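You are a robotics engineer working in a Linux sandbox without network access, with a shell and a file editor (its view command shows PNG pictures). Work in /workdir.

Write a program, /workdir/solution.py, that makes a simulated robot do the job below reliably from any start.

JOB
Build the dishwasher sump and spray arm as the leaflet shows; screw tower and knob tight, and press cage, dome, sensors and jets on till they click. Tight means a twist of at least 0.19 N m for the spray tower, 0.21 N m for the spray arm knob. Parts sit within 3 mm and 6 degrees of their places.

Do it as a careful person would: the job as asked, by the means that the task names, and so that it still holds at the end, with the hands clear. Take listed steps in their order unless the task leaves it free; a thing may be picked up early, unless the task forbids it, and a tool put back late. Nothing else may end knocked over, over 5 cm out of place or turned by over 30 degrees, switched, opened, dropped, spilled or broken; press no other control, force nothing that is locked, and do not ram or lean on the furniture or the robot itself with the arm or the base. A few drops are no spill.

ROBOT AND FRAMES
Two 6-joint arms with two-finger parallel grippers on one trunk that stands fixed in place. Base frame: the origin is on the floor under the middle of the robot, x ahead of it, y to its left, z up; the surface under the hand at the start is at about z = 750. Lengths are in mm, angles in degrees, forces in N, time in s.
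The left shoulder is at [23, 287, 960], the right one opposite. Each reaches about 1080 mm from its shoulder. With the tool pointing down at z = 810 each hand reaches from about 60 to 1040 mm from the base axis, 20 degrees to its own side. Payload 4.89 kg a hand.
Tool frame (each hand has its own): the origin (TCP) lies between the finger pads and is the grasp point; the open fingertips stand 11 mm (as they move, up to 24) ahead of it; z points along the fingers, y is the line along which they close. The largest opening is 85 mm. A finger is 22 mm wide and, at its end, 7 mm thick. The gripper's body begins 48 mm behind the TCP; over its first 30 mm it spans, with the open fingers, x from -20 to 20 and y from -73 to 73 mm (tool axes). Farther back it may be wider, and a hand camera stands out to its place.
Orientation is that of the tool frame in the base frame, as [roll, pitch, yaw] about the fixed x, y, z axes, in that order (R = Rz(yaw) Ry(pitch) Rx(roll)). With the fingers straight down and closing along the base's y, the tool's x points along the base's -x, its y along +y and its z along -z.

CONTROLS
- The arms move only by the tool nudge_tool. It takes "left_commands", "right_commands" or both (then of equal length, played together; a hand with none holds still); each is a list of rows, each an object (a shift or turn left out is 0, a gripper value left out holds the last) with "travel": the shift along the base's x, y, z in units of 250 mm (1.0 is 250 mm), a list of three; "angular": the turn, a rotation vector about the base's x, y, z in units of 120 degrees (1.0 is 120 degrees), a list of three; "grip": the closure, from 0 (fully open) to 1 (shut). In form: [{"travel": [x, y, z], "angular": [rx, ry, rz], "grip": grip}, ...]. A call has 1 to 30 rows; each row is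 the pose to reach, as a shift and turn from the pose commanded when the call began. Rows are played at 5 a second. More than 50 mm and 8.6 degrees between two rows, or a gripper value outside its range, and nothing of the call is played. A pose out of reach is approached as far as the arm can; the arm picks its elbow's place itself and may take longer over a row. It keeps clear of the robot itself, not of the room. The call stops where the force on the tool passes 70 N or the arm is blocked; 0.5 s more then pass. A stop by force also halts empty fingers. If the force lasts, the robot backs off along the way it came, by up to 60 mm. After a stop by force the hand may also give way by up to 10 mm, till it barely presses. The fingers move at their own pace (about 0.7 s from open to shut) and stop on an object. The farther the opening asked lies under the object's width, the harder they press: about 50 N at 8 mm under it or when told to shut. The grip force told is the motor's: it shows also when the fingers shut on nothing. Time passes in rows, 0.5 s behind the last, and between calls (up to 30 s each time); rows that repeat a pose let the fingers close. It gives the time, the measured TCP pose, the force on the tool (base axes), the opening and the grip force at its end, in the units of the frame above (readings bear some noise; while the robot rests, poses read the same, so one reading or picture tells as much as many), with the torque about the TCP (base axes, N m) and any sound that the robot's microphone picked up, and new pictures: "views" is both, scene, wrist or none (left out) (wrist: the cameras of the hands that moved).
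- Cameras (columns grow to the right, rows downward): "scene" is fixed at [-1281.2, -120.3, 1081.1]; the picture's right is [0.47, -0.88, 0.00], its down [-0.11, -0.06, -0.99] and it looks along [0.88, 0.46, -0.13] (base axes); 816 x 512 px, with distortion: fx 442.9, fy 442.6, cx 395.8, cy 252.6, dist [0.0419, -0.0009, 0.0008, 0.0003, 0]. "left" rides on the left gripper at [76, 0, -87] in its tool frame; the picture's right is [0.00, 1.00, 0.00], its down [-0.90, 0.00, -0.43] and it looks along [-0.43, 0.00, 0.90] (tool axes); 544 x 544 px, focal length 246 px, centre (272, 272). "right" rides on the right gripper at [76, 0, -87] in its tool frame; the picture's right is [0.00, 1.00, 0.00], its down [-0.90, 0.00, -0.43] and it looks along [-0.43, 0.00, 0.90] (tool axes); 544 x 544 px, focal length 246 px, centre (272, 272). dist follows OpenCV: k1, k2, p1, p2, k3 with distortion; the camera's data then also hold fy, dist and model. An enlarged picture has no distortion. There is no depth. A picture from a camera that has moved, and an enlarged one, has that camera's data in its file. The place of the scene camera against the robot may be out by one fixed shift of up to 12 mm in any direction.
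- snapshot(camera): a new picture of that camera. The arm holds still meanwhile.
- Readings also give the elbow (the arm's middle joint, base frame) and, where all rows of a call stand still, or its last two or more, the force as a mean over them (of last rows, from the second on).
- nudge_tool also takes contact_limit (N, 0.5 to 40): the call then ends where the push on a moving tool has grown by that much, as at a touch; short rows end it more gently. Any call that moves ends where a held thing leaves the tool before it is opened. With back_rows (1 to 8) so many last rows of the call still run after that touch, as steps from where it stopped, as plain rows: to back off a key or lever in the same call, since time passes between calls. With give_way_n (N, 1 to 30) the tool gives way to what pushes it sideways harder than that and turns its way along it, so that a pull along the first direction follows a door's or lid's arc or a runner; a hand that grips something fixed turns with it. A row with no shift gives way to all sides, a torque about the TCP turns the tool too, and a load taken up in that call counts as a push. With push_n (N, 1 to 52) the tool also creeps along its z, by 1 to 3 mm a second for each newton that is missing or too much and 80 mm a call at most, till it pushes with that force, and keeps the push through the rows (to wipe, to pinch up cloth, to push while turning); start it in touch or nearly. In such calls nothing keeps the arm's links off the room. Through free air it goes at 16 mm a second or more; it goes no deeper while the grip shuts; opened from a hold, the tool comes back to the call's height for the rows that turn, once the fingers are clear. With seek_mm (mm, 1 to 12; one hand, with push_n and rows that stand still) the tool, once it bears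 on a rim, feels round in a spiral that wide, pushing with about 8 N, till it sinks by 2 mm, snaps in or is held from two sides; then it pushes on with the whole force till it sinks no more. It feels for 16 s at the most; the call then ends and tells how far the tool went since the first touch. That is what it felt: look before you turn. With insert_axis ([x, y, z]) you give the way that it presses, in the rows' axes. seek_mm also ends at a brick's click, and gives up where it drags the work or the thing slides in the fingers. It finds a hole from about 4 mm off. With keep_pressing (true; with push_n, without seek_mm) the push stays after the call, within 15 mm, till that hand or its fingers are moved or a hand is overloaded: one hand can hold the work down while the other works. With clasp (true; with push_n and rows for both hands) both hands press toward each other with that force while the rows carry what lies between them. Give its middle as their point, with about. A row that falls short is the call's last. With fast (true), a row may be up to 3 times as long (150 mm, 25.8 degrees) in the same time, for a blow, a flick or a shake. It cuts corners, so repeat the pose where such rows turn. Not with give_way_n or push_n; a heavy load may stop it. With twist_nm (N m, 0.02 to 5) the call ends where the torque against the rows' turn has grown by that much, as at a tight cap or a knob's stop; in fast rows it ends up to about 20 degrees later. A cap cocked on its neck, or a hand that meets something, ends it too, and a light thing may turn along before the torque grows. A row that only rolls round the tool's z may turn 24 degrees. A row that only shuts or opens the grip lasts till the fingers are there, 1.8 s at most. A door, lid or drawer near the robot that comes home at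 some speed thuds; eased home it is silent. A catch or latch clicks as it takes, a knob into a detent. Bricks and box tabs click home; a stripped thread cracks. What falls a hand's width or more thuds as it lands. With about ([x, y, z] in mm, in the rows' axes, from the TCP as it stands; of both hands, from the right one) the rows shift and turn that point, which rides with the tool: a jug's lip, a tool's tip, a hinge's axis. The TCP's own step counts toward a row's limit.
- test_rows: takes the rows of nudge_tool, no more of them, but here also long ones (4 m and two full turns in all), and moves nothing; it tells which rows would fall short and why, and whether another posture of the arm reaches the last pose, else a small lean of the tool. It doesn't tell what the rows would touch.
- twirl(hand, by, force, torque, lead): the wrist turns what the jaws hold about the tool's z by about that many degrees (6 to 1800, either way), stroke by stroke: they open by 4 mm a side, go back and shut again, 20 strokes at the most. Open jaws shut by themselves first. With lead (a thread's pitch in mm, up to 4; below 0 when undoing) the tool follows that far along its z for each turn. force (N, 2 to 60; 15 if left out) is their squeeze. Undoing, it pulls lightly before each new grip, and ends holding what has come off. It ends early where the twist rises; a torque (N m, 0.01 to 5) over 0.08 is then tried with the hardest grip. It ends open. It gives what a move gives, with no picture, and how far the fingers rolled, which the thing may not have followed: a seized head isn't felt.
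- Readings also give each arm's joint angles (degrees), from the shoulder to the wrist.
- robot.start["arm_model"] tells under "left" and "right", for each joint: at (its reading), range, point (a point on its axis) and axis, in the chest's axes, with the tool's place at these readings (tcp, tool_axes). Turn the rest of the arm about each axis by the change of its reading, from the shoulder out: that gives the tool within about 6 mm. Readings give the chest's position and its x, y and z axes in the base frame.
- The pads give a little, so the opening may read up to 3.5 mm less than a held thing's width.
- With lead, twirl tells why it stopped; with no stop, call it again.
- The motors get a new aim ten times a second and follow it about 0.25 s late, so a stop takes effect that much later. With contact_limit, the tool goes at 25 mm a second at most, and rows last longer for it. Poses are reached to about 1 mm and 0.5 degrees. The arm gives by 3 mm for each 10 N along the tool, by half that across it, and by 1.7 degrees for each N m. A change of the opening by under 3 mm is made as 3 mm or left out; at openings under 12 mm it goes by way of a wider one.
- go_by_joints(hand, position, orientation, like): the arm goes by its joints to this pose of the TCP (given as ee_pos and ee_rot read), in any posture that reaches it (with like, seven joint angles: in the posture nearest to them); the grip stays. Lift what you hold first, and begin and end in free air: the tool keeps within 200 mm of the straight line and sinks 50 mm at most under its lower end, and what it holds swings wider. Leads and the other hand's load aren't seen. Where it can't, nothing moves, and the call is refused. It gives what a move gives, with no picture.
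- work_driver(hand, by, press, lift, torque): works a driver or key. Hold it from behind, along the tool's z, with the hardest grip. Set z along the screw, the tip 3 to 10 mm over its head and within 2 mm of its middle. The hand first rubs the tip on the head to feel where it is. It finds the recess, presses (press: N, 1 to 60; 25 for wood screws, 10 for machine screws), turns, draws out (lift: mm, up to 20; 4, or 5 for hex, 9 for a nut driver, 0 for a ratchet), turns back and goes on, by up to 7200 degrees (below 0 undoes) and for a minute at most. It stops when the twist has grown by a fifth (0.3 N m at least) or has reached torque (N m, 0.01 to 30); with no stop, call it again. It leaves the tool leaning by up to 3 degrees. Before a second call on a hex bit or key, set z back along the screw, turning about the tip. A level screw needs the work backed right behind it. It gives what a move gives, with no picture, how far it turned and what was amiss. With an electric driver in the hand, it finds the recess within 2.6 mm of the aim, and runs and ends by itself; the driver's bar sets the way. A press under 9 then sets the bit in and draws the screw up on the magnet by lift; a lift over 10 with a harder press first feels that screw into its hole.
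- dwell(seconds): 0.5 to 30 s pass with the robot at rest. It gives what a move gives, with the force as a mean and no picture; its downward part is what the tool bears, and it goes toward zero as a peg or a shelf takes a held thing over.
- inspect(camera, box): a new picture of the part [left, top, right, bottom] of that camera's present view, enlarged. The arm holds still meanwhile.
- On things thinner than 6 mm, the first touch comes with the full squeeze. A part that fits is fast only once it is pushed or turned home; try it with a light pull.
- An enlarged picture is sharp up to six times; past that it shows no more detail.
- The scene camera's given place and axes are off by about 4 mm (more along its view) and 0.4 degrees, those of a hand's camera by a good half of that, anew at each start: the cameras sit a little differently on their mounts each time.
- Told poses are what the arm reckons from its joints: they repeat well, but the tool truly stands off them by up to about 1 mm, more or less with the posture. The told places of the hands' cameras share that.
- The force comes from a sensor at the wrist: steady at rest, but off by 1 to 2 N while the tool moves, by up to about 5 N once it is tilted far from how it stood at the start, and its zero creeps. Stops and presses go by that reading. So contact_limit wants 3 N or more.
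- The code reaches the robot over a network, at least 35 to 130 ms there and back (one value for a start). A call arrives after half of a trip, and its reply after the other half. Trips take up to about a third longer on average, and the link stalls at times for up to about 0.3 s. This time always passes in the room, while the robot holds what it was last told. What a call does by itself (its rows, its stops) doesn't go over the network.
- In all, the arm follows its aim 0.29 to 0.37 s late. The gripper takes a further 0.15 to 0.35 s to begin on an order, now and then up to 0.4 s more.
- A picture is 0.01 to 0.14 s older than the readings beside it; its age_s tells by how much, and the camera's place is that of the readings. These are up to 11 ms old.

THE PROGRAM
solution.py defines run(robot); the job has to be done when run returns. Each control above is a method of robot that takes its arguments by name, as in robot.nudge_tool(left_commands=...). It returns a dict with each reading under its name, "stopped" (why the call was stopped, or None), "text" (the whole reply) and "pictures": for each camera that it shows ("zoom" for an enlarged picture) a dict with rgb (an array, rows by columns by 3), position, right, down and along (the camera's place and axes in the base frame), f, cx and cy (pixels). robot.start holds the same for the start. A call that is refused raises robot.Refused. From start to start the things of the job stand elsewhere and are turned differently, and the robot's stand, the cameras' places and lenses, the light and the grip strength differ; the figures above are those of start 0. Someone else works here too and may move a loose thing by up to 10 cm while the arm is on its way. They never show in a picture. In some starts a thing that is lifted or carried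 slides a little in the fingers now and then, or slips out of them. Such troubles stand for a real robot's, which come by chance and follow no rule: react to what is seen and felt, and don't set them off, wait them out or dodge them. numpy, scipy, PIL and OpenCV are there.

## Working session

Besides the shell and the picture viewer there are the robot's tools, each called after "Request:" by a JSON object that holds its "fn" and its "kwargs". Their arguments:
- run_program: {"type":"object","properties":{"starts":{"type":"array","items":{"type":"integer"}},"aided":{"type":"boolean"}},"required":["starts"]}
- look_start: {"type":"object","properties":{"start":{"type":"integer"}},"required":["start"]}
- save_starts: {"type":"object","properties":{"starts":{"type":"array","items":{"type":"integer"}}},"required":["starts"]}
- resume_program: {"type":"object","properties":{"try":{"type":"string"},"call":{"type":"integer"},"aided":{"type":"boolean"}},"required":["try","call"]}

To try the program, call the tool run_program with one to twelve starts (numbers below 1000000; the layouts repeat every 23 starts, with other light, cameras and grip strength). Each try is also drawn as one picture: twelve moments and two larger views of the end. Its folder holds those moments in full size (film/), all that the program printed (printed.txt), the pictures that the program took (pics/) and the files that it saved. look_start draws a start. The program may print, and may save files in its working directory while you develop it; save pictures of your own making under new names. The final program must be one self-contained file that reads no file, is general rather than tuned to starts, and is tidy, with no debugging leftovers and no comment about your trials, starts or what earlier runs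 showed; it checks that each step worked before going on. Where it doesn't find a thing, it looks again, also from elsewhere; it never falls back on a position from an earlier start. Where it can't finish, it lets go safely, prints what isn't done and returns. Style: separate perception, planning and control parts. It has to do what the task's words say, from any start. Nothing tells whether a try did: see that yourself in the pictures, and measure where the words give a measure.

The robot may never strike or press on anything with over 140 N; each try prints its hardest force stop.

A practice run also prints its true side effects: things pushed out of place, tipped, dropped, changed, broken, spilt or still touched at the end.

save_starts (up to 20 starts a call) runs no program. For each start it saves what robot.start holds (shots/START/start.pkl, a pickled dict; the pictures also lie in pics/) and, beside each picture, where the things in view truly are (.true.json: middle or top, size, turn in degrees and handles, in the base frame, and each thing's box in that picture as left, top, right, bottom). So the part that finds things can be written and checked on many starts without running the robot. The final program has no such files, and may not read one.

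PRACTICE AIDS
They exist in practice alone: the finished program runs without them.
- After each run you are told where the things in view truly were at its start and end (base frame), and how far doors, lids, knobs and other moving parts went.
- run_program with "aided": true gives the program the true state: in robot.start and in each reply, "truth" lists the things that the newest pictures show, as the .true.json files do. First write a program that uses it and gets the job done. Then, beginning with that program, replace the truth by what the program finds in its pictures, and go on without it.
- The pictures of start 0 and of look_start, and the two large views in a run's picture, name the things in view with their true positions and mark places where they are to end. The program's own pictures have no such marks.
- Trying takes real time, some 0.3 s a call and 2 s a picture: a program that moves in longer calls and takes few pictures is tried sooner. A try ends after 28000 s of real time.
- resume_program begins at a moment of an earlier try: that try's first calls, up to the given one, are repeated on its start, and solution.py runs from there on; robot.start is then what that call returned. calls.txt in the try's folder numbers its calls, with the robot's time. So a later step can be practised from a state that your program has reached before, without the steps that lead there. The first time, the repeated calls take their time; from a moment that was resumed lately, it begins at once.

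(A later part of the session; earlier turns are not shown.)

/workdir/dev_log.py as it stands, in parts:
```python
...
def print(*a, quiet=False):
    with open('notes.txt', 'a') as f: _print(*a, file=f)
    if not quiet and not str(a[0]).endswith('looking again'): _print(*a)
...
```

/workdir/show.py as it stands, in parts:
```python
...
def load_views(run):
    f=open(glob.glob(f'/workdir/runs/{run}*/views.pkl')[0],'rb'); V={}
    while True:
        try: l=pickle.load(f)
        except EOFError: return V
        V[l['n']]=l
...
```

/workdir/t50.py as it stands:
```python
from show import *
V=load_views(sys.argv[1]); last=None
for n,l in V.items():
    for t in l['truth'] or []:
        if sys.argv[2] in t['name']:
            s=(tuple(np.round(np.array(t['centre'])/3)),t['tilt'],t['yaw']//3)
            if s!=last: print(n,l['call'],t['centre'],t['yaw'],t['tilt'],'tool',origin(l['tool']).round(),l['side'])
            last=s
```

```bash
cd /workdir; for r in 178 183; do grep -n -B8 -A8 "did not get to" runs/039_start$r/notes.txt | cut -c1-170; echo ------; done; head -5 runs/039_start178/calls.txt
```

```text
362-  [771 p152] seated 0.84 [0.1 0.2 0. ] 0.00
363-== blue jet call 771 t 1397.5 cpu 147
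364-  [773 p153] grip blue jet 7.87 (29 17.35 15.00 [ 2.7  0.  28.7])
365-  [776 p154] home in 0.84 [-0.7 -0.2  0. ] 0.00
366-  [783 p155] home in 0.61 [-0.2  0.   0. ] 0.00
367-  [784 p155] gripped 16.70 17 [ 0.2 -1.5 -0.9]
368-  [785 p156] in hand 0.55 0.20 [ 0.6 -0.  -0.4] [ 0.   1.2 -0. ]
369-  [787 p156] >> left hand out of reach, approached as far as the arm can: row 4 (row 4: joint 3 at its end (1 is at the shoulder); short by 18.0 mm and 0.0 degrees)
370:blue jet: the arm did not get to its goal; looking again
371-  [788 p156] >> left hand out of reach, approached as far as the arm can: row 3 (row 3: joint 3 at its end (1 is at the shoulder); short by 9.0 mm and 0.0 degrees)
372-  [790 p157] arm 0.60 [-0.   0.5  0.5] [ 0.1 -1.4 -0.6]
373-  [792 p158] in hand 0.60 0.11 [ 0.7  0.  -0.4] [0.  1.7 0. ]
374-  [792 p158] arm 0.52 [-0.   0.4  0.5] [ 0.1 -1.3 -0.6]
375-  [798 p158] inserted 1.35 1 [ 0.1 -1.1  0.4]
376-  [801 p159] arm 0.60 [-0.   0.5  0.6] [ 0.2 -0.7 -0.6]
377-  [801 p159] seated 0.82 [ 0.3 -0.3 -0. ] -0.00
378-== pressing the jets call 801 t 1442.2 cpu 149
------
360-== orange jet call 721 t 1397.9 cpu 125
361-  [724 p144] grip orange jet 6.43 (29 45.38 15.00 [ 6.6  0.  27.7])
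362-  [727 p145] home in 0.73 [-0.9  0.3  0. ] -0.00
363-  [732 p146] home in 0.68 [0.2 0.1 0. ] -0.00
364-  [733 p146] gripped 16.80 17 [-0.2 -1.7  0. ]
365-  [734 p147] in hand 0.53 0.16 [ 0.5 -0.  -0.5] [-0.  2. -0.]
366-  [736 p147] >> left hand out of reach, approached as far as the arm can: row 4 (row 4: joint 3 at its end (1 is at the shoulder); short by 28.0 mm and 0.0 degrees)
367-  [737 p147] TRUE {'tower': -143, ' knob': 109, 'y arm': -175} -144.00
368:orange jet: the arm did not get to its goal; looking again
369-  [741 p148] arm 0.07 [  -0.7   -0.  -178.8] [-0.4 -1.3 -0.1]
370-  [744 p149] housing 0.63 [-0.4  0.2  0. ] -143.82 ()
371-  [744 p149] arm 0.57 [   0.3    0.  -175.1] [ 0.3 -0.3  0.1]
372-  [747 p150] in hand 0.57 0.12 [ 0.7 -0.  -1. ] [-0.   1.9 -0. ]
373-  [747 p150] arm 0.54 [   0.1    0.  -174.9] [ 0.5 -0.4  0.1]
374-  [753 p150] inserted 0.47 1 [-1.8 -2.6  2.9]
375-  [756 p151] arm 0.63 [   0.3    0.  -175. ] [ 0.7 -0.5  0.1]
376-  [756 p151] seated 0.75 [-0.1  0.1 -0. ] -0.00
------
1 4.7 s nudge_tool
2 9.2 s nudge_tool
3 9.2 s inspect
4 13.9 s nudge_tool
5 14.8 s nudge_tool
```

```bash
cd /workdir; sed -n 325,420p runs/039_start183/notes.txt | cut -c1-170; grep -n -A16 "== spray arm call" runs/039_start178/notes.txt | cut -c1-170;  grep -n -A32 "== heat sensor call" runs/039_start172/notes.txt | cut -c1-170
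```

```text
  [662 p134] drive 1.64 27.15 33.59 14.17
  [663 p134] TRUE {'tower': -144, ' knob': 141, 'y arm': -141} -135.00
  [663 p134] drive 1.50 32.25 33.59 16.74
  [664 p134] TRUE {'tower': -144, ' knob': 134, 'y arm': -149} -135.00
  [664 p134] drive 1.93 32.35 40 17.28
  [665 p134] TRUE {'tower': -144, ' knob': 126, 'y arm': -156} -135.00
  [665 p134] drive 2.09 36.90 40 20.34
  [666 p134] TRUE {'tower': -144, ' knob': 120, 'y arm': -162} -136.00
  [666 p134] drive 2.10 37.05 40 21.58
  [667 p134] TRUE {'tower': -144, ' knob': 114, 'y arm': -169} -137.00
  [667 p134] drive 1.99 35.20 40 22.00
  [668 p134] TRUE {'tower': -145, ' knob': 110, 'y arm': -173} -140.00
  [668 p134] turned -96.26 [ 1.9 33.5] 1.86
  [669 p134] TRUE {'tower': -144, ' knob': 110, 'y arm': -173} -141.00
  [674 p135] housing 0.52 [1.2 0.8 0. ] -140.97 (0.52)
  [674 p135] arm 0.58 [   0.1    0.  -173.7] [ 0.  -0.4  0.1]
  [685 p135] TRUE {'tower': -144, ' knob': 110, 'y arm': -174} -141.00
  [685 p135] drive 0.02 0.46 25 0
  [686 p135] TRUE {'tower': -145, ' knob': 107, 'y arm': -176} -144.00
  [686 p135] turned -6.30 [ 1.8 19. ] 1.83
  [687 p135] TRUE {'tower': -144, ' knob': 107, 'y arm': -176} -144.00
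  [692 p136] housing 0.50 [1.6 1.1 0. ] -141.53 ()
  [692 p136] arm 0.58 [   0.6    0.  -179.1] [-0.2 -0.9 -0. ]
== orange jet call 692 t 1351.7 cpu 124
  [694 p137] grip orange jet 0.44 (29 -44.62 0.00 [ 0.  -0.  25.8])
  [698 p138] home in 0.77 [-0.2  0.1  0. ] -0.00
  [705 p139] home in 0.56 [-0.1  0.1  0. ] -0.00
  [706 p139] gripped 16.80 17 [-1.3 -2.   1.1]
  [707 p140] in hand 0.41 0.10 [ 0.9  0.  -1.1] [0.  0.4 0. ]
  [710 p141] arm 0.65 [   0.3    0.  -179. ] [-0.5 -1.2 -0.1]
  [712 p142] in hand 0.64 0.05 [ 1.3  0.  -1.7] [0.  0.4 0. ]
  [712 p142] arm 0.63 [  -0.4   -0.  -179. ] [-0.5 -1.1 -0.1]
  [718 p142] inserted 0.00 1 [-1.9 -2.2  2.1]
  [721 p143] arm 0.66 [  -0.4   -0.  -179.2] [-0.8 -1.3 -0.1]
  [721 p143] seated 0.75 [-0.2 -0.1  0. ] 0.00
== orange jet call 721 t 1397.9 cpu 125
  [724 p144] grip orange jet 6.43 (29 45.38 15.00 [ 6.6  0.  27.7])
  [727 p145] home in 0.73 [-0.9  0.3  0. ] -0.00
  [732 p146] home in 0.68 [0.2 0.1 0. ] -0.00
  [733 p146] gripped 16.80 17 [-0.2 -1.7  0. ]
  [734 p147] in hand 0.53 0.16 [ 0.5 -0.  -0.5] [-0.  2. -0.]
  [736 p147] >> left hand out of reach, approached as far as the arm can: row 4 (row 4: joint 3 at its end (1 is at the shoulder); short by 28.0 mm and 0.0 degrees)
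  [737 p147] TRUE {'tower': -143, ' knob': 109, 'y arm': -175} -144.00
orange jet: the arm did not get to its goal; looking again
  [741 p148] arm 0.07 [  -0.7   -0.  -178.8] [-0.4 -1.3 -0.1]
  [744 p149] housing 0.63 [-0.4  0.2  0. ] -143.82 ()
  [744 p149] arm 0.57 [   0.3    0.  -175.1] [ 0.3 -0.3  0.1]
  [747 p150] in hand 0.57 0.12 [ 0.7 -0.  -1. ] [-0.   1.9 -0. ]
  [747 p150] arm 0.54 [   0.1    0.  -174.9] [ 0.5 -0.4  0.1]
  [753 p150] inserted 0.47 1 [-1.8 -2.6  2.9]
  [756 p151] arm 0.63 [   0.3    0.  -175. ] [ 0.7 -0.5  0.1]
  [756 p151] seated 0.75 [-0.1  0.1 -0. ] -0.00
== blue jet call 756 t 1468.9 cpu 133
  [759 p152] grip blue jet 0.43 (29 -44.62 0.00 [ 0.   0.  25.8])
  [761 p153] home in 0.82 [-0.3 -0.2  0. ] 0.00
  [765 p154] home in 0.71 [-0.   0.1  0. ] 0.00
  [766 p154] gripped 16.80 17 [-0.9 -1.9  0.6]
  [767 p155] in hand 0.48 0.11 [ 0.8  0.1 -1.2] [ 0.   0.5 -0. ]
  [771 p156] arm 0.54 [  -0.2   -0.  -175. ] [ 0.  -0.5  0. ]
  [773 p157] in hand 0.72 0.07 [ 1.3 -0.  -1.8] [ 0.   0.7 -0. ]
  [773 p157] arm 0.51 [   0.     0.  -175.1] [-0.  -0.5 -0. ]
  [778 p157] inserted 1.23 1 [-0.8 -2.7  1.9]
  [781 p158] arm 0.56 [  -0.1   -0.  -175.1] [ 0.2 -0.3  0. ]
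  [781 p158] seated 0.82 [-0.  -0.1 -0. ] 0.00
== blue jet call 781 t 1505.8 cpu 134
  [784 p159] grip blue jet 6.35 (29 30.38 15.00 [ 6.6 -0.  27.7])
  [787 p160] home in 0.84 [-0.5  0.1  0. ] -0.00
  [794 p161] home in 0.81 [-0.1 -0.2  0. ] -0.00
  [795 p161] gripped 16.80 17 [ 0.5 -2.  -0.3]
  [796 p162] in hand 0.73 0.18 [ 0.9 -0.1 -1.1] [0.  1.2 0. ]
  [800 p163] arm 0.53 [   0.2    0.  -175.1] [ 0.7 -0.5 -0.1]
  [802 p164] in hand 0.69 0.17 [ 1.1  0.  -1. ] [ 0.   2.3 -0. ]
  [802 p164] arm 0.42 [   0.4    0.  -175. ] [ 0.7 -0.4 -0.2]
  [808 p164] inserted 1.03 1 [-2.3 -2.6  3. ]
  [811 p165] arm 0.61 [   0.2    0.  -175.1] [ 0.9 -0.5 -0.2]
  [811 p165] seated 0.83 [ 0.2 -0.2 -0. ] -0.00
== pressing the jets call 811 t 1554.5 cpu 136
  [814 p166] housing 0.62 [ 0.3 -0.3  0. ] -144.34 ()
  [814 p166] arm 0.57 [   0.2    0.  -174.6] [ 0.  -0.3  0.2]
  [822 p166] jets [1.1 1.7] 0 (905.40 905.10)
  [823 p166] jets [5.6 7.4] 0 (905.30 904.80)
  [824 p166] jets [ 9.  12.2] 0 (905.30 904.60)
  [825 p166] jets [13.7 18.2] 0 (905.10 904.20)
  [826 p166] >> heard: snap, snap
  [826 p166] jets [16.1 21.7] 2 (903.90 903.30)
== pressing the jets call 827 t 1595.3 cpu 142
  [831 p167] housing 0.64 [-0.   0.1  0. ] -144.34 ()
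  [831 p167] arm 0.58 [  -0.4   -0.  -174.5] [ 0.  -0.3  0.1]
  [835 p167] jets [0.4 0.5] 0 (905.10 905.00)
  [836 p167] jets [4.3 5.2] 0 (905.00 904.80)
  [837 p167] jets [7.9 9.6] 0 (904.90 904.60)
  [838 p167] jets [13.3 13.7] 0 (904.70 904.40)
  [839 p167] >> heard: snap
  [839 p167] jets [16.3 19.4] 1 (904.80 903.50)
  [840 p167] jets [20.1 24.5] 1 (904.70 903.40)
  [841 p167] >> heard: snap
230:== spray arm call 515 t 923.3 cpu 109
231-  [517 p112] grip spray arm 0.65 (56 44.72 0.00 [ 0.   0.  24.4])
232-  [521 p113] home in 0.62 [ 0.2 -0.2  0. ] -0.06
233-  [528 p114] home in 0.61 [0.  0.2 0. ] -0.02
234-  [529 p114] gripped 44.00 44 [ 0.3 -0.6  0.1]
235-  [530 p115] in hand 0.67 0.19 [ 0.2  0.  -0.4] [ 0.1 -0.1  0.1]
236-  [532 p115] TRUE {'tower': -149, 'y arm': -74} -132.00
237-  [533 p116] housing 0.60 [-0.2  0.2  0. ] -132.45 ()
238-  [534 p116] TRUE {'tower': -149, 'y arm': -75} -132.00
239-  [535 p117] in hand 0.28 7.74 [ 4.6 -0.4  1.2] [ 0.1 18.2  0.1]
240-  [535 p117] housing 0.62 [-0.  -0.1  0. ] -132.41 ()
241-  [536 p117] TRUE {'tower': -149, 'y arm': -74} -132.00
242-  [537 p118] in hand 0.30 0.33 [ 0.7  0.2 -1.2] [0.1 0.1 0.2]
243-  [537 p118] housing 0.59 [0.4 0.3 0. ] -132.39 ()
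244-  [543 p118] inserted 31.44 0 [-0.1  0.5  0.5]
245-  [544 p118] TRUE {'tower': -149, 'y arm': -73} -132.00
246-  [544 p118] pushed 29.84 [ 0.7 -0.4 -1.5]
83:== heat sensor call 159 t 307.7 cpu 88
84-  [167 p46] examined 0.60 [369.9  13.9 767. ] 89.60 25 (7220 7213 7080 7019 7085 7237 7240 6943 8097 7199 0)
85-  [167 p46] grip heat sensor 26.83 (38.11 -77.31 0.00 [ 4.2 12.  17.7])
86-  [171 p47] home in 0.54 [ 0.3 -0.4  0. ] 0.18
87-  [178 p48] home in 0.55 [-0. -0.  0.] 0.10
88-  [179 p48] gripped 25.50 26.11 [-1.4 -0.7  0.6]
89-  [180 p49] in hand 0.55 0.28 [-0.6 -0.   0.5] [ 0.   0.1 -0. ]
90-  [183 p50] in hand 0.63 0.27 [-0.9 -0.1  1.2] [0.  0.2 0.4]
91-  [193 p53] examined 0.56 [452.8  32.2 766.7] 89.87 25 (5067 4688 4739 5078 4671 4702 5071 5035 5140 4340 4352)
92-  [193 p53] grip heat sensor 13.84 (30 27.03 30.00 [-8.3 -0.  29.8])
93-  [197 p54] home in 0.56 [0.8 0.5 0. ] 0.37
94-  [204 p55] home in 0.43 [0.1 0.  0. ] -0.32
95-  [205 p55] gripped 17.50 18 [ 0.1 -0.6  0.4]
96-  [206 p56] in hand 0.41 4.78 [10.  -0.1  4.7] [-0.1 25.6  0.5]
97-  [210 p57] in hand 0.52 0.89 [-5.3 -0.2  8.2] [-0.   1.4  1. ]
98-  [216 p58] gone heat sensor
99-  [216 p58] found heat sensor 0.39 [443.1  43.1 768.2] 87.02
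100-  [220 p60] examined 0.58 [443.1  42.3 766.9] 89.65 25 (6747 6794 6220 6739 6743 6843 6208 6212 6338 6221 6636)
101-  [220 p60] grip heat sensor 12.30 (30 -48.89 30.00 [-8.4 -0.  29.6])
102-  [222 p61] home in 0.58 [ 0.4 -0.6  0. ] -0.45
103-  [229 p62] home in 0.44 [-0.3  0.3  0. ] -0.04
104-  [230 p62] gripped 17.50 18 [-0.2 -0.5  0.3]
105-  [231 p63] in hand 0.22 0.19 [-0.   0.   0.3] [ 0.  -0.2  0.2]
106-  [235 p64] in hand 0.57 0.27 [ 0.5  0.1 -0.1] [-0.   0.3 -0.2]
107-  [242 p65] grip heat sensor 0.27 (30 -48.15 0.00 [ 0.  -0.  35.1])
108-  [244 p66] home in 0.52 [-0.3 -0.   0. ] -0.36
109-  [248 p67] home in 0.45 [0.2 0.4 0. ] 0.18
110-  [249 p67] gripped 18.00 18 [-0.4 -0.6  0.1]
111-  [250 p68] in hand 0.46 0.13 [-0.9  0.1  1.2] [-0.1 -0.3 -0.5]
112-  [253 p69] housing 0.77 [-0.2  0.9  0. ] -138.06 ()
113-  [255 p70] in hand 0.46 0.06 [-0.8  0.1  1.2] [-0.2 -0.  -0.1]
114-  [255 p70] housing 0.66 [0.1 0.3 0. ] -137.88 ()
115-  [257 p70] inserted 8.20 1.50 [-0.9 -0.5 -0.2]
```

```bash
cd /workdir; export OMP_NUM_THREADS=1 OPENBLAS_NUM_THREADS=1; sed -n 246,275p runs/039_start178/notes.txt | cut -c1-170; timeout 200 python3 show.py 039_start178 115:120; cp tmp/o.png tmp/o1.png; timeout 200 python3 show.py 039_start183 143:148; cp tmp/o.png tmp/o2.png; timeout 100 python3 t50.py 039_start183 "lower spray arm" | tail -8; timeout 100 python3 t50.py 039_start178 "lower spray arm" | head -12
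```

```text
  [544 p118] pushed 29.84 [ 0.7 -0.4 -1.5]
  [545 p118] >> the right tool went since the first touch: [-2.2, 1.0, -28.2]
  [545 p118] >> stopped in row 2 (right hand): it sank and bears again, or is held from two sides; the commanded pose is now the measured one
  [545 p118] sought 1.54 [-0.3 -0.4  4.3]
  [551 p119] arm 0.12 [-0.7  0.6 99.8] [ 0.1 -0.2 -0. ]
  [553 p120] arm 0.65 [  0.   -0.  107.2] [0.1 0.  0.1]
  [553 p120] seated 0.65 [ 0. -0. -0.] -0.00
== knob call 553 t 985.7 cpu 118
  [555 p121] grip knob 0.00 (44 -42.65 0.00 [-0.  -0.  29.8])
  [559 p122] home in 0.77 [-0.2 -0.2  0. ] -0.00
  [563 p123] home in 0.77 [0.3 0.  0. ] -0.00
  [564 p123] gripped 31.90 32 [-0.3  0.4 -0.1]
  [565 p124] in hand 0.81 0.07 [-0.4 -0.   0.6] [ 0.  -0.3  0. ]
  [567 p124] TRUE {'tower': -149, ' knob': -166, 'y arm': -73} -132.00
  [568 p124] TRUE {'tower': -149, ' knob': -71, 'y arm': -73} -132.00
  [569 p125] housing 0.59 [-0.1 -0.1  0. ] -132.56 ()
  [571 p126] in hand 0.80 0.07 [-0.3  0.   0.6] [ 0.1  0.2 -0. ]
  [571 p126] housing 0.54 [-0.1 -0.   0. ] -132.67 ()
  [577 p126] inserted 8.10 8 [-0.5  0.   0.4]
  [578 p126] TRUE {'tower': -149, ' knob': 132, 'y arm': -73} -132.00
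  [579 p126] TRUE {'tower': -149, ' knob': -10, 'y arm': -73} -132.00
  [579 p126] stroke 299.90 True 0.03 [-0.3 -1.1  3.2] -1.90
  [582 p127] housing 0.51 [0.3 0.3 0. ] -132.55 ()
  [582 p127] seated 0.75 [-0.3 -0.2  0. ] 0.00
  [593 p127] TRUE {'tower': -149, ' knob': -168, 'y arm': -73} -132.00
  [594 p127] TRUE {'tower': -149, ' knob': 50, 'y arm': -73} -132.00
  [594 p127] stroke 600.40 True 0.02 [ 1.5 -1.9  3. ] -2.38
  [595 p127] TRUE {'tower': -149, ' knob': 49, 'y arm': -73} -132.00
  [605 p127] TRUE {'tower': -149, ' knob': -108, 'y arm': -73} -132.00
  [606 p127] TRUE {'tower': -149, ' knob': 109, 'y arm': -73} -132.00
121 529 [659.0, -63.0, 890.0] 147.0 1 tool [659. -63. 907.] right
122 531 [662.0, -66.0, 889.0] 146.0 0 tool [662. -66. 907.] right
123 533 [660.0, -63.0, 892.0] 145.0 0 tool [660. -63. 910.] right
124 539 [660.0, -63.0, 861.0] 145.0 0 tool [ 711. -119. 1040.] right
133 634 [660.0, -63.0, 861.0] 142.0 0 tool [659. -64. 898.] right
135 674 [659.0, -64.0, 861.0] 46.0 0 tool [ 682.  -84. 1029.] left
136 692 [659.0, -64.0, 861.0] 40.0 0 tool [ 683.  -83. 1029.] left
169 868 [660.0, -64.0, 861.0] 36.0 0 tool [ 684.  -81. 1028.] left
1 3 [799.0, -137.0, 761.0] -135.0 0 tool [694.  47. 896.] left
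116 533 [700.0, -29.0, 899.0] 154.0 0 tool [700. -30. 918.] right
117 535 [700.0, -29.0, 889.0] 153.0 0 tool [700. -30. 908.] right
118 537 [701.0, -30.0, 892.0] 154.0 18 tool [697. -27. 909.] right
119 551 [700.0, -29.0, 861.0] 155.0 0 tool [ 753.  -81. 1040.] right
131 691 [700.0, -30.0, 861.0] 48.0 0 tool [ 723.  -50. 1030.] left
```

View /workdir/tmp/o1.png

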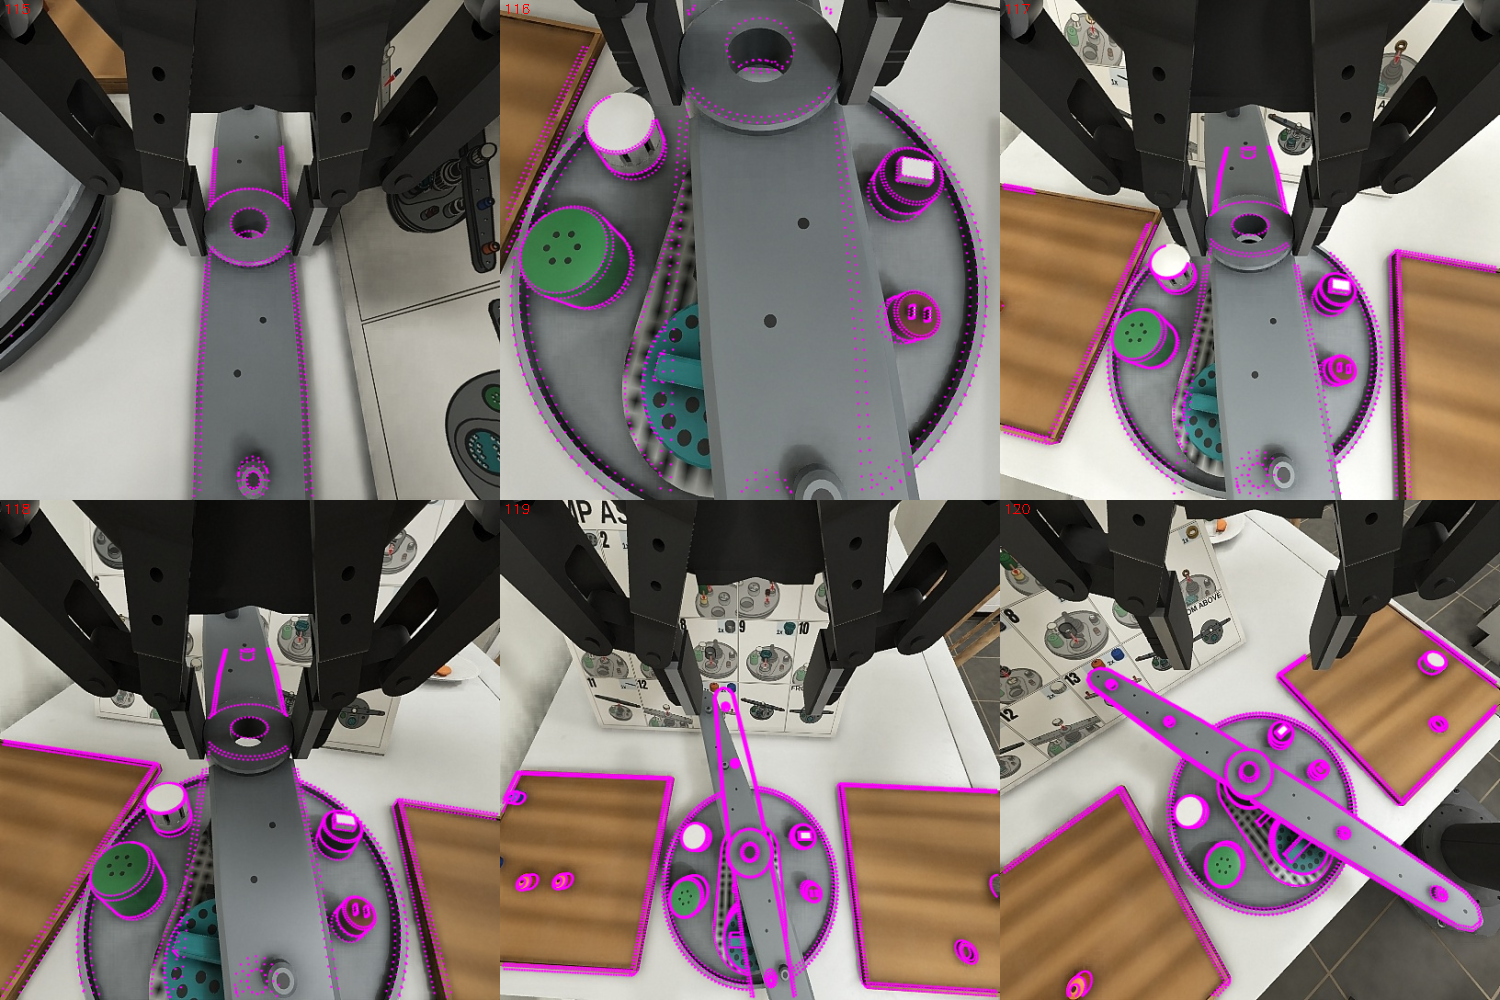

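View /workdir/tmp/o2.png

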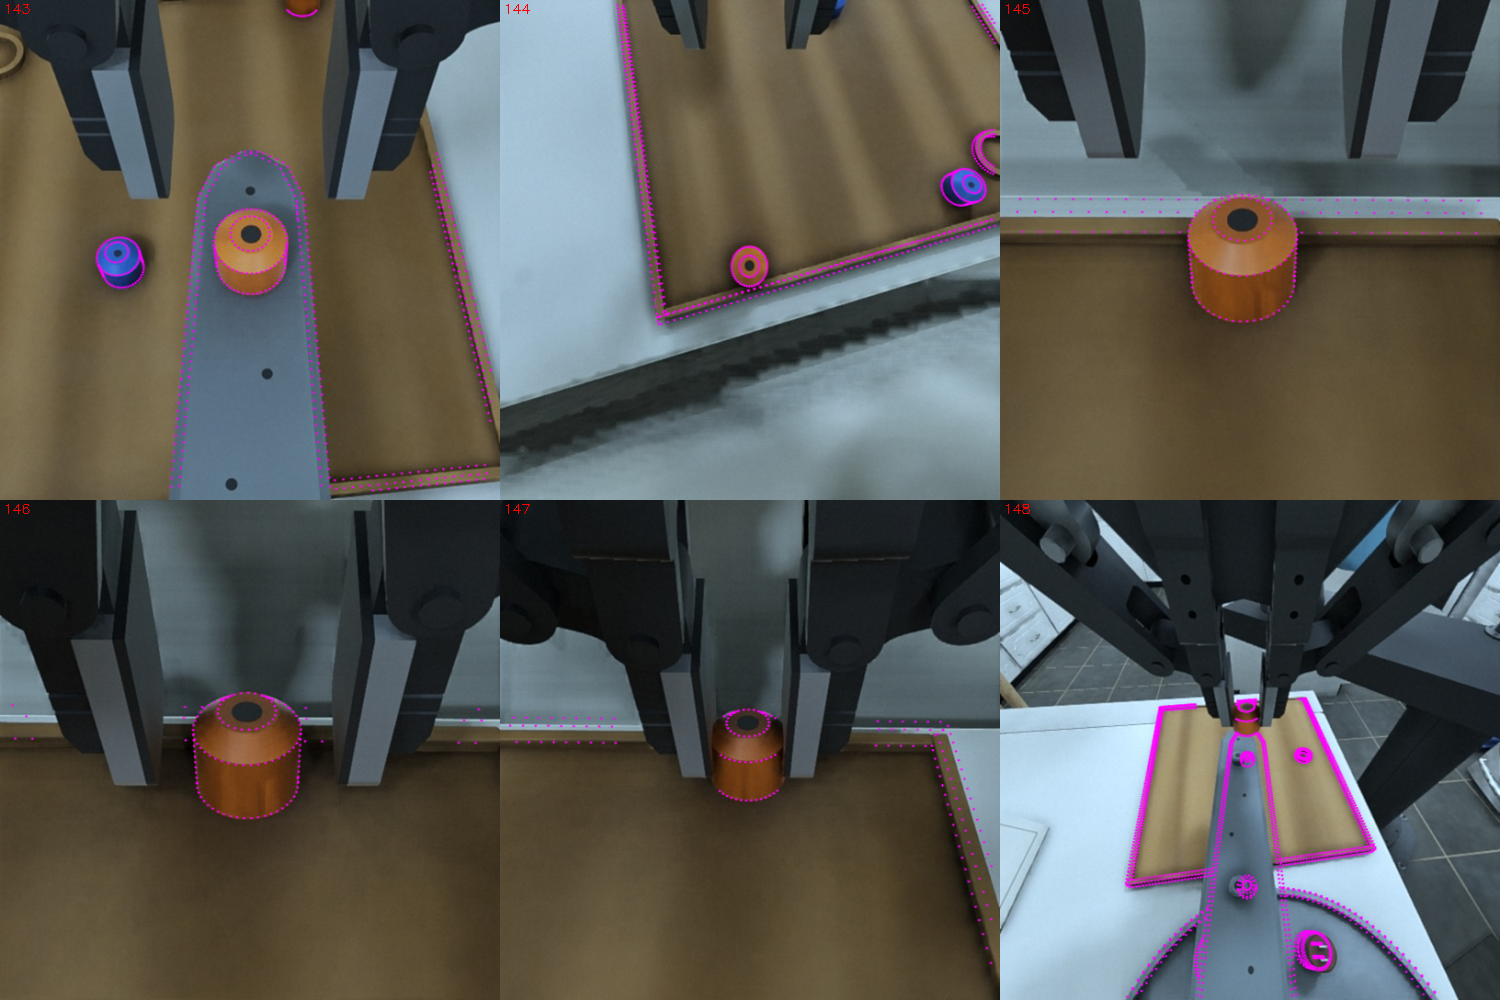

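```bash
cd /workdir; export OMP_NUM_THREADS=1 OPENBLAS_NUM_THREADS=1
cat truth.py | head -30; python3 - <<'E'
from show import *
V=load_views('039_start178'); l=V[117]; print(l['truth'][:3]); print(l['state']['held'])
print([t['name'] for t in V[8]['truth']])
E
sed -n '/^class Kind/,$p' src/b_models.py
```

```text
import json
def truth(s):
    T={}
    for c in ['scene','left','right']:
        for t in json.load(open(f'/workdir/shots/{s}/pics/000_{c}.true.json'))['things']:
            T[t['name']]=t
    return T
[{'name': 'sump housing', 'centre': [683.0, -14.0, 784.0], 'size': [216.0, 216.0, 68.0], 'yaw': -132.0, 'tilt': 0, 'foot_top_z': [750.0, 818.0]}, {'name': 'check ball', 'centre': [759.0, 9.0, 803.0], 'size': [19.0, 19.0, 19.0], 'yaw': -91.0, 'tilt': 0, 'foot_top_z': [794.0, 813.0]}, {'name': 'overfill float', 'centre': [715.0, 52.0, 807.0], 'size': [26.0, 25.0, 20.0], 'yaw': -136.0, 'tilt': 0, 'foot_top_z': [797.0, 817.0]}]
{'left': (None, {'pose': array([[ 0.  , -1.  , -0.  ,  2.27],
       [-1.  ,  0.  ,  0.  , -0.  ],
       [-0.  ,  0.  , -1.  , 25.41],
       [ 0.  ,  0.  ,  0.  ,  1.  ]]), 'width': 40, 'opening': 52, 'direct': True}, array([[-0.  , -1.  ,  0.  ,  2.28],
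       [-1.  ,  0.  ,  0.  ,  0.01],
       [-0.  , -0.  , -1.  , 25.55],
       [ 0.  ,  0.  ,  0.  ,  1.  ]])), 'right': (12, {'pose': array([[-0.95, -0.  , -0.31,  4.69],
       [-0.  ,  1.  , -0.  , -0.48],
       [ 0.31,  0.  , -0.95, 26.12],
       [ 0.  ,  0.  ,  0.  ,  1.  ]]), 'width': 44, 'opening': 56, 'direct': True}, array([[-0.95, -0.  , -0.31,  4.72],
       [-0.  ,  1.  ,  0.  , -0.45],
       [ 0.31,  0.  , -0.95, 25.72],
       [ 0.  ,  0.  ,  0.  ,  1.  ]]))}
['sump housing', 'check ball', 'overfill float', 'sump screen', 'diverter disc', 'fine filter', 'coarse filter', 'arm bearing ring', 'lower spray arm', 'ball cage', 'float dome', 'turbidity sensor', 'heat sensor', 'spray tower', 'spray arm knob', 'blue spray jet']
class Kind:
    """A kind of part: how it is held and how it is fitted."""
    name: str
    shape: Shape
    holds: tuple                # the best one first
    place: tuple                # of its foot when it is home
    entry: float                # how high over that place it first meets its guide
    rest: float = 0             # how high over that place it rests till it is pressed or screwed
    fit: str = "loose"          # or "push", "click", "screw" or "jet"
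    period: float = 0           # the turn after which it looks the same; 0 if it is round
    press: tuple = None         # height of the face to press on, the fingers' opening and direction of closing
    pitch: float = 0
    twist: float = 0            # at which it counts as tight, in N m
    lead: float = 0             # how far it is seated short of its final heading
    top: float = math.inf       # what stands over this height is too slight to be in the way

    @property
    def thread(self):
        """The angle that it turns through from its rest to its place."""
        return 360 * self.rest / self.pitch

    @property
    def spin(self):
        """How far a fit to a picture may turn it about its own axis."""
        return 0 if not self.period else 3 if self.shape.wide else 12

    @property
    def solid(self):
        return self.shape.points[self.shape.points[:, 2] <= self.top]


KINDS = {kind.name: kind for kind in (
    Kind("float", FLOAT, (Hold(26, 1, 19),), (*FLOAT_PIN, 46), 22),
    Kind("ball", BALL, (Hold(19, 3.5, 9.5),), (*BALL_CUP, 43), 6),
    Kind("dome", DOME, (Hold(37, 2, 31),), (*FLOAT_PIN, 39.2), 29, 2.5, "click", press=(35, 0, 0)),
    Kind("cage", CAGE, (Hold(32, 2, 24),), (*BALL_CUP, 41.8), 21, 2.5, "click", press=(25, 0, 0)),
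    Kind("heat sensor", HEAT_SENSOR, (Hold(18, 10.5, 23), Hold(12, 1, 9)), (*HEAT_PORT, 37.3), 10, 1.5, "click",
         period=180, press=(24, 7, 90), top=24),
    Kind("turbidity sensor", TURBIDITY_SENSOR, (Hold(28, 10.5, 23),), (*TURBIDITY_PORT, 37.3), 10, 2.5, "click",
         period=180, press=(31, 0, 0)),
    Kind("screen", SCREEN, (Hold(40, 2, 14, 0, (0, 2)),), (0, -19, 35.5), 22, period=360),
    Kind("diverter disc", DIVERTER, (Hold(14, 4, 20), Hold(36, 0, 3)), (*BOSS, 49.3), 17, period=360),
    Kind("tower", TOWER, (Hold(30, 25.5, 43),), (*BOSS, 49), 22, 7, "screw", pitch=2.4, twist=0.19),
    Kind("fine filter", FINE_FILTER, (Hold(48, 2, 34),), (*WELL, 36), 17, 9, "push", press=(34, 38, 0)),
    Kind("coarse filter", COARSE_FILTER, (Hold(8, 36, 49, 90), Hold(41, 2, 28)), (*WELL, 40), 30, 0, "push",
         period=180, press=(49, 0, 0)),
    Kind("bearing ring", BEARING_RING, (Hold(30, 0, 7.4),), (*BOSS, 93), 35),
    Kind("spray arm", SPRAY_ARM, (Hold(44, 0, 17, 90),), (*BOSS, 101), 27, period=180, lead=100),
    Kind("knob", KNOB, (Hold(32, 6, 14.7),), (*BOSS, 119), 9, 8, "screw", pitch=2, twist=0.21),
    Kind("orange jet", ORANGE_JET, (Hold(17, 0, 11.5),), (175, 0, 14), 7, 1, "jet", press=(15, 0, 0)),
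    Kind("blue jet", BLUE_JET, (Hold(17, 0, 11.5),), (95, 0, 14), 7, 1, "jet", press=(15, 0, 0)))}

BLADE_HOLD = Hold(34.5, 3, 14, 90, (135, 0))

FULL_OPENING = 85.0
LINK_RADII, TRUNK_RADIUS = np.array([70, 60, 50]), 150
TRAVEL_HEIGHT, STROKE = 90, 150
PARKING = {"left": (350, 480, 1050), "right": (380, -420, 1050)}
FINGERS_DOWN = turn(Y * 180)


def fingertip(opening):
    """How far the fingertips stand ahead of the tool's origin."""
    return math.sqrt(57.15 ** 2 - (opening / 2 - 5.4) ** 2) - 32.4


def hand_boxes(opening):
    """The hand as boxes in the tool frame: rows of (x, y, z) ranges. The first two are the pads."""
    gap, tip = opening / 2, fingertip(opening)
    finger = [((-11, 11), (gap, gap + 7), (tip - 37, tip)),
              ((-11, 11), (gap + 7, gap + 14), (tip - 45, tip - 6)),
              ((-19, 19), (gap, min(gap + 40, 76)), (-48, tip - 42))]
    boxes = [(xs, sorted(side * y for y in ys), zs) for xs, ys, zs in finger for side in (-1, 1)]
    boxes += [((-20, 20), (-75, 75), (-98, -48)), ((-38, 38), (-38, 38), (-240, -98)),
              ((-55, -37), (-18, 18), (-122, -82)), ((37, 98), (-15, 15), (-125, -80))]
    return np.array(boxes, float)


def corners_of(boxes):
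    return boxes[:, (0, 1, 2), list(itertools.product((0, 1), repeat=3))]
```

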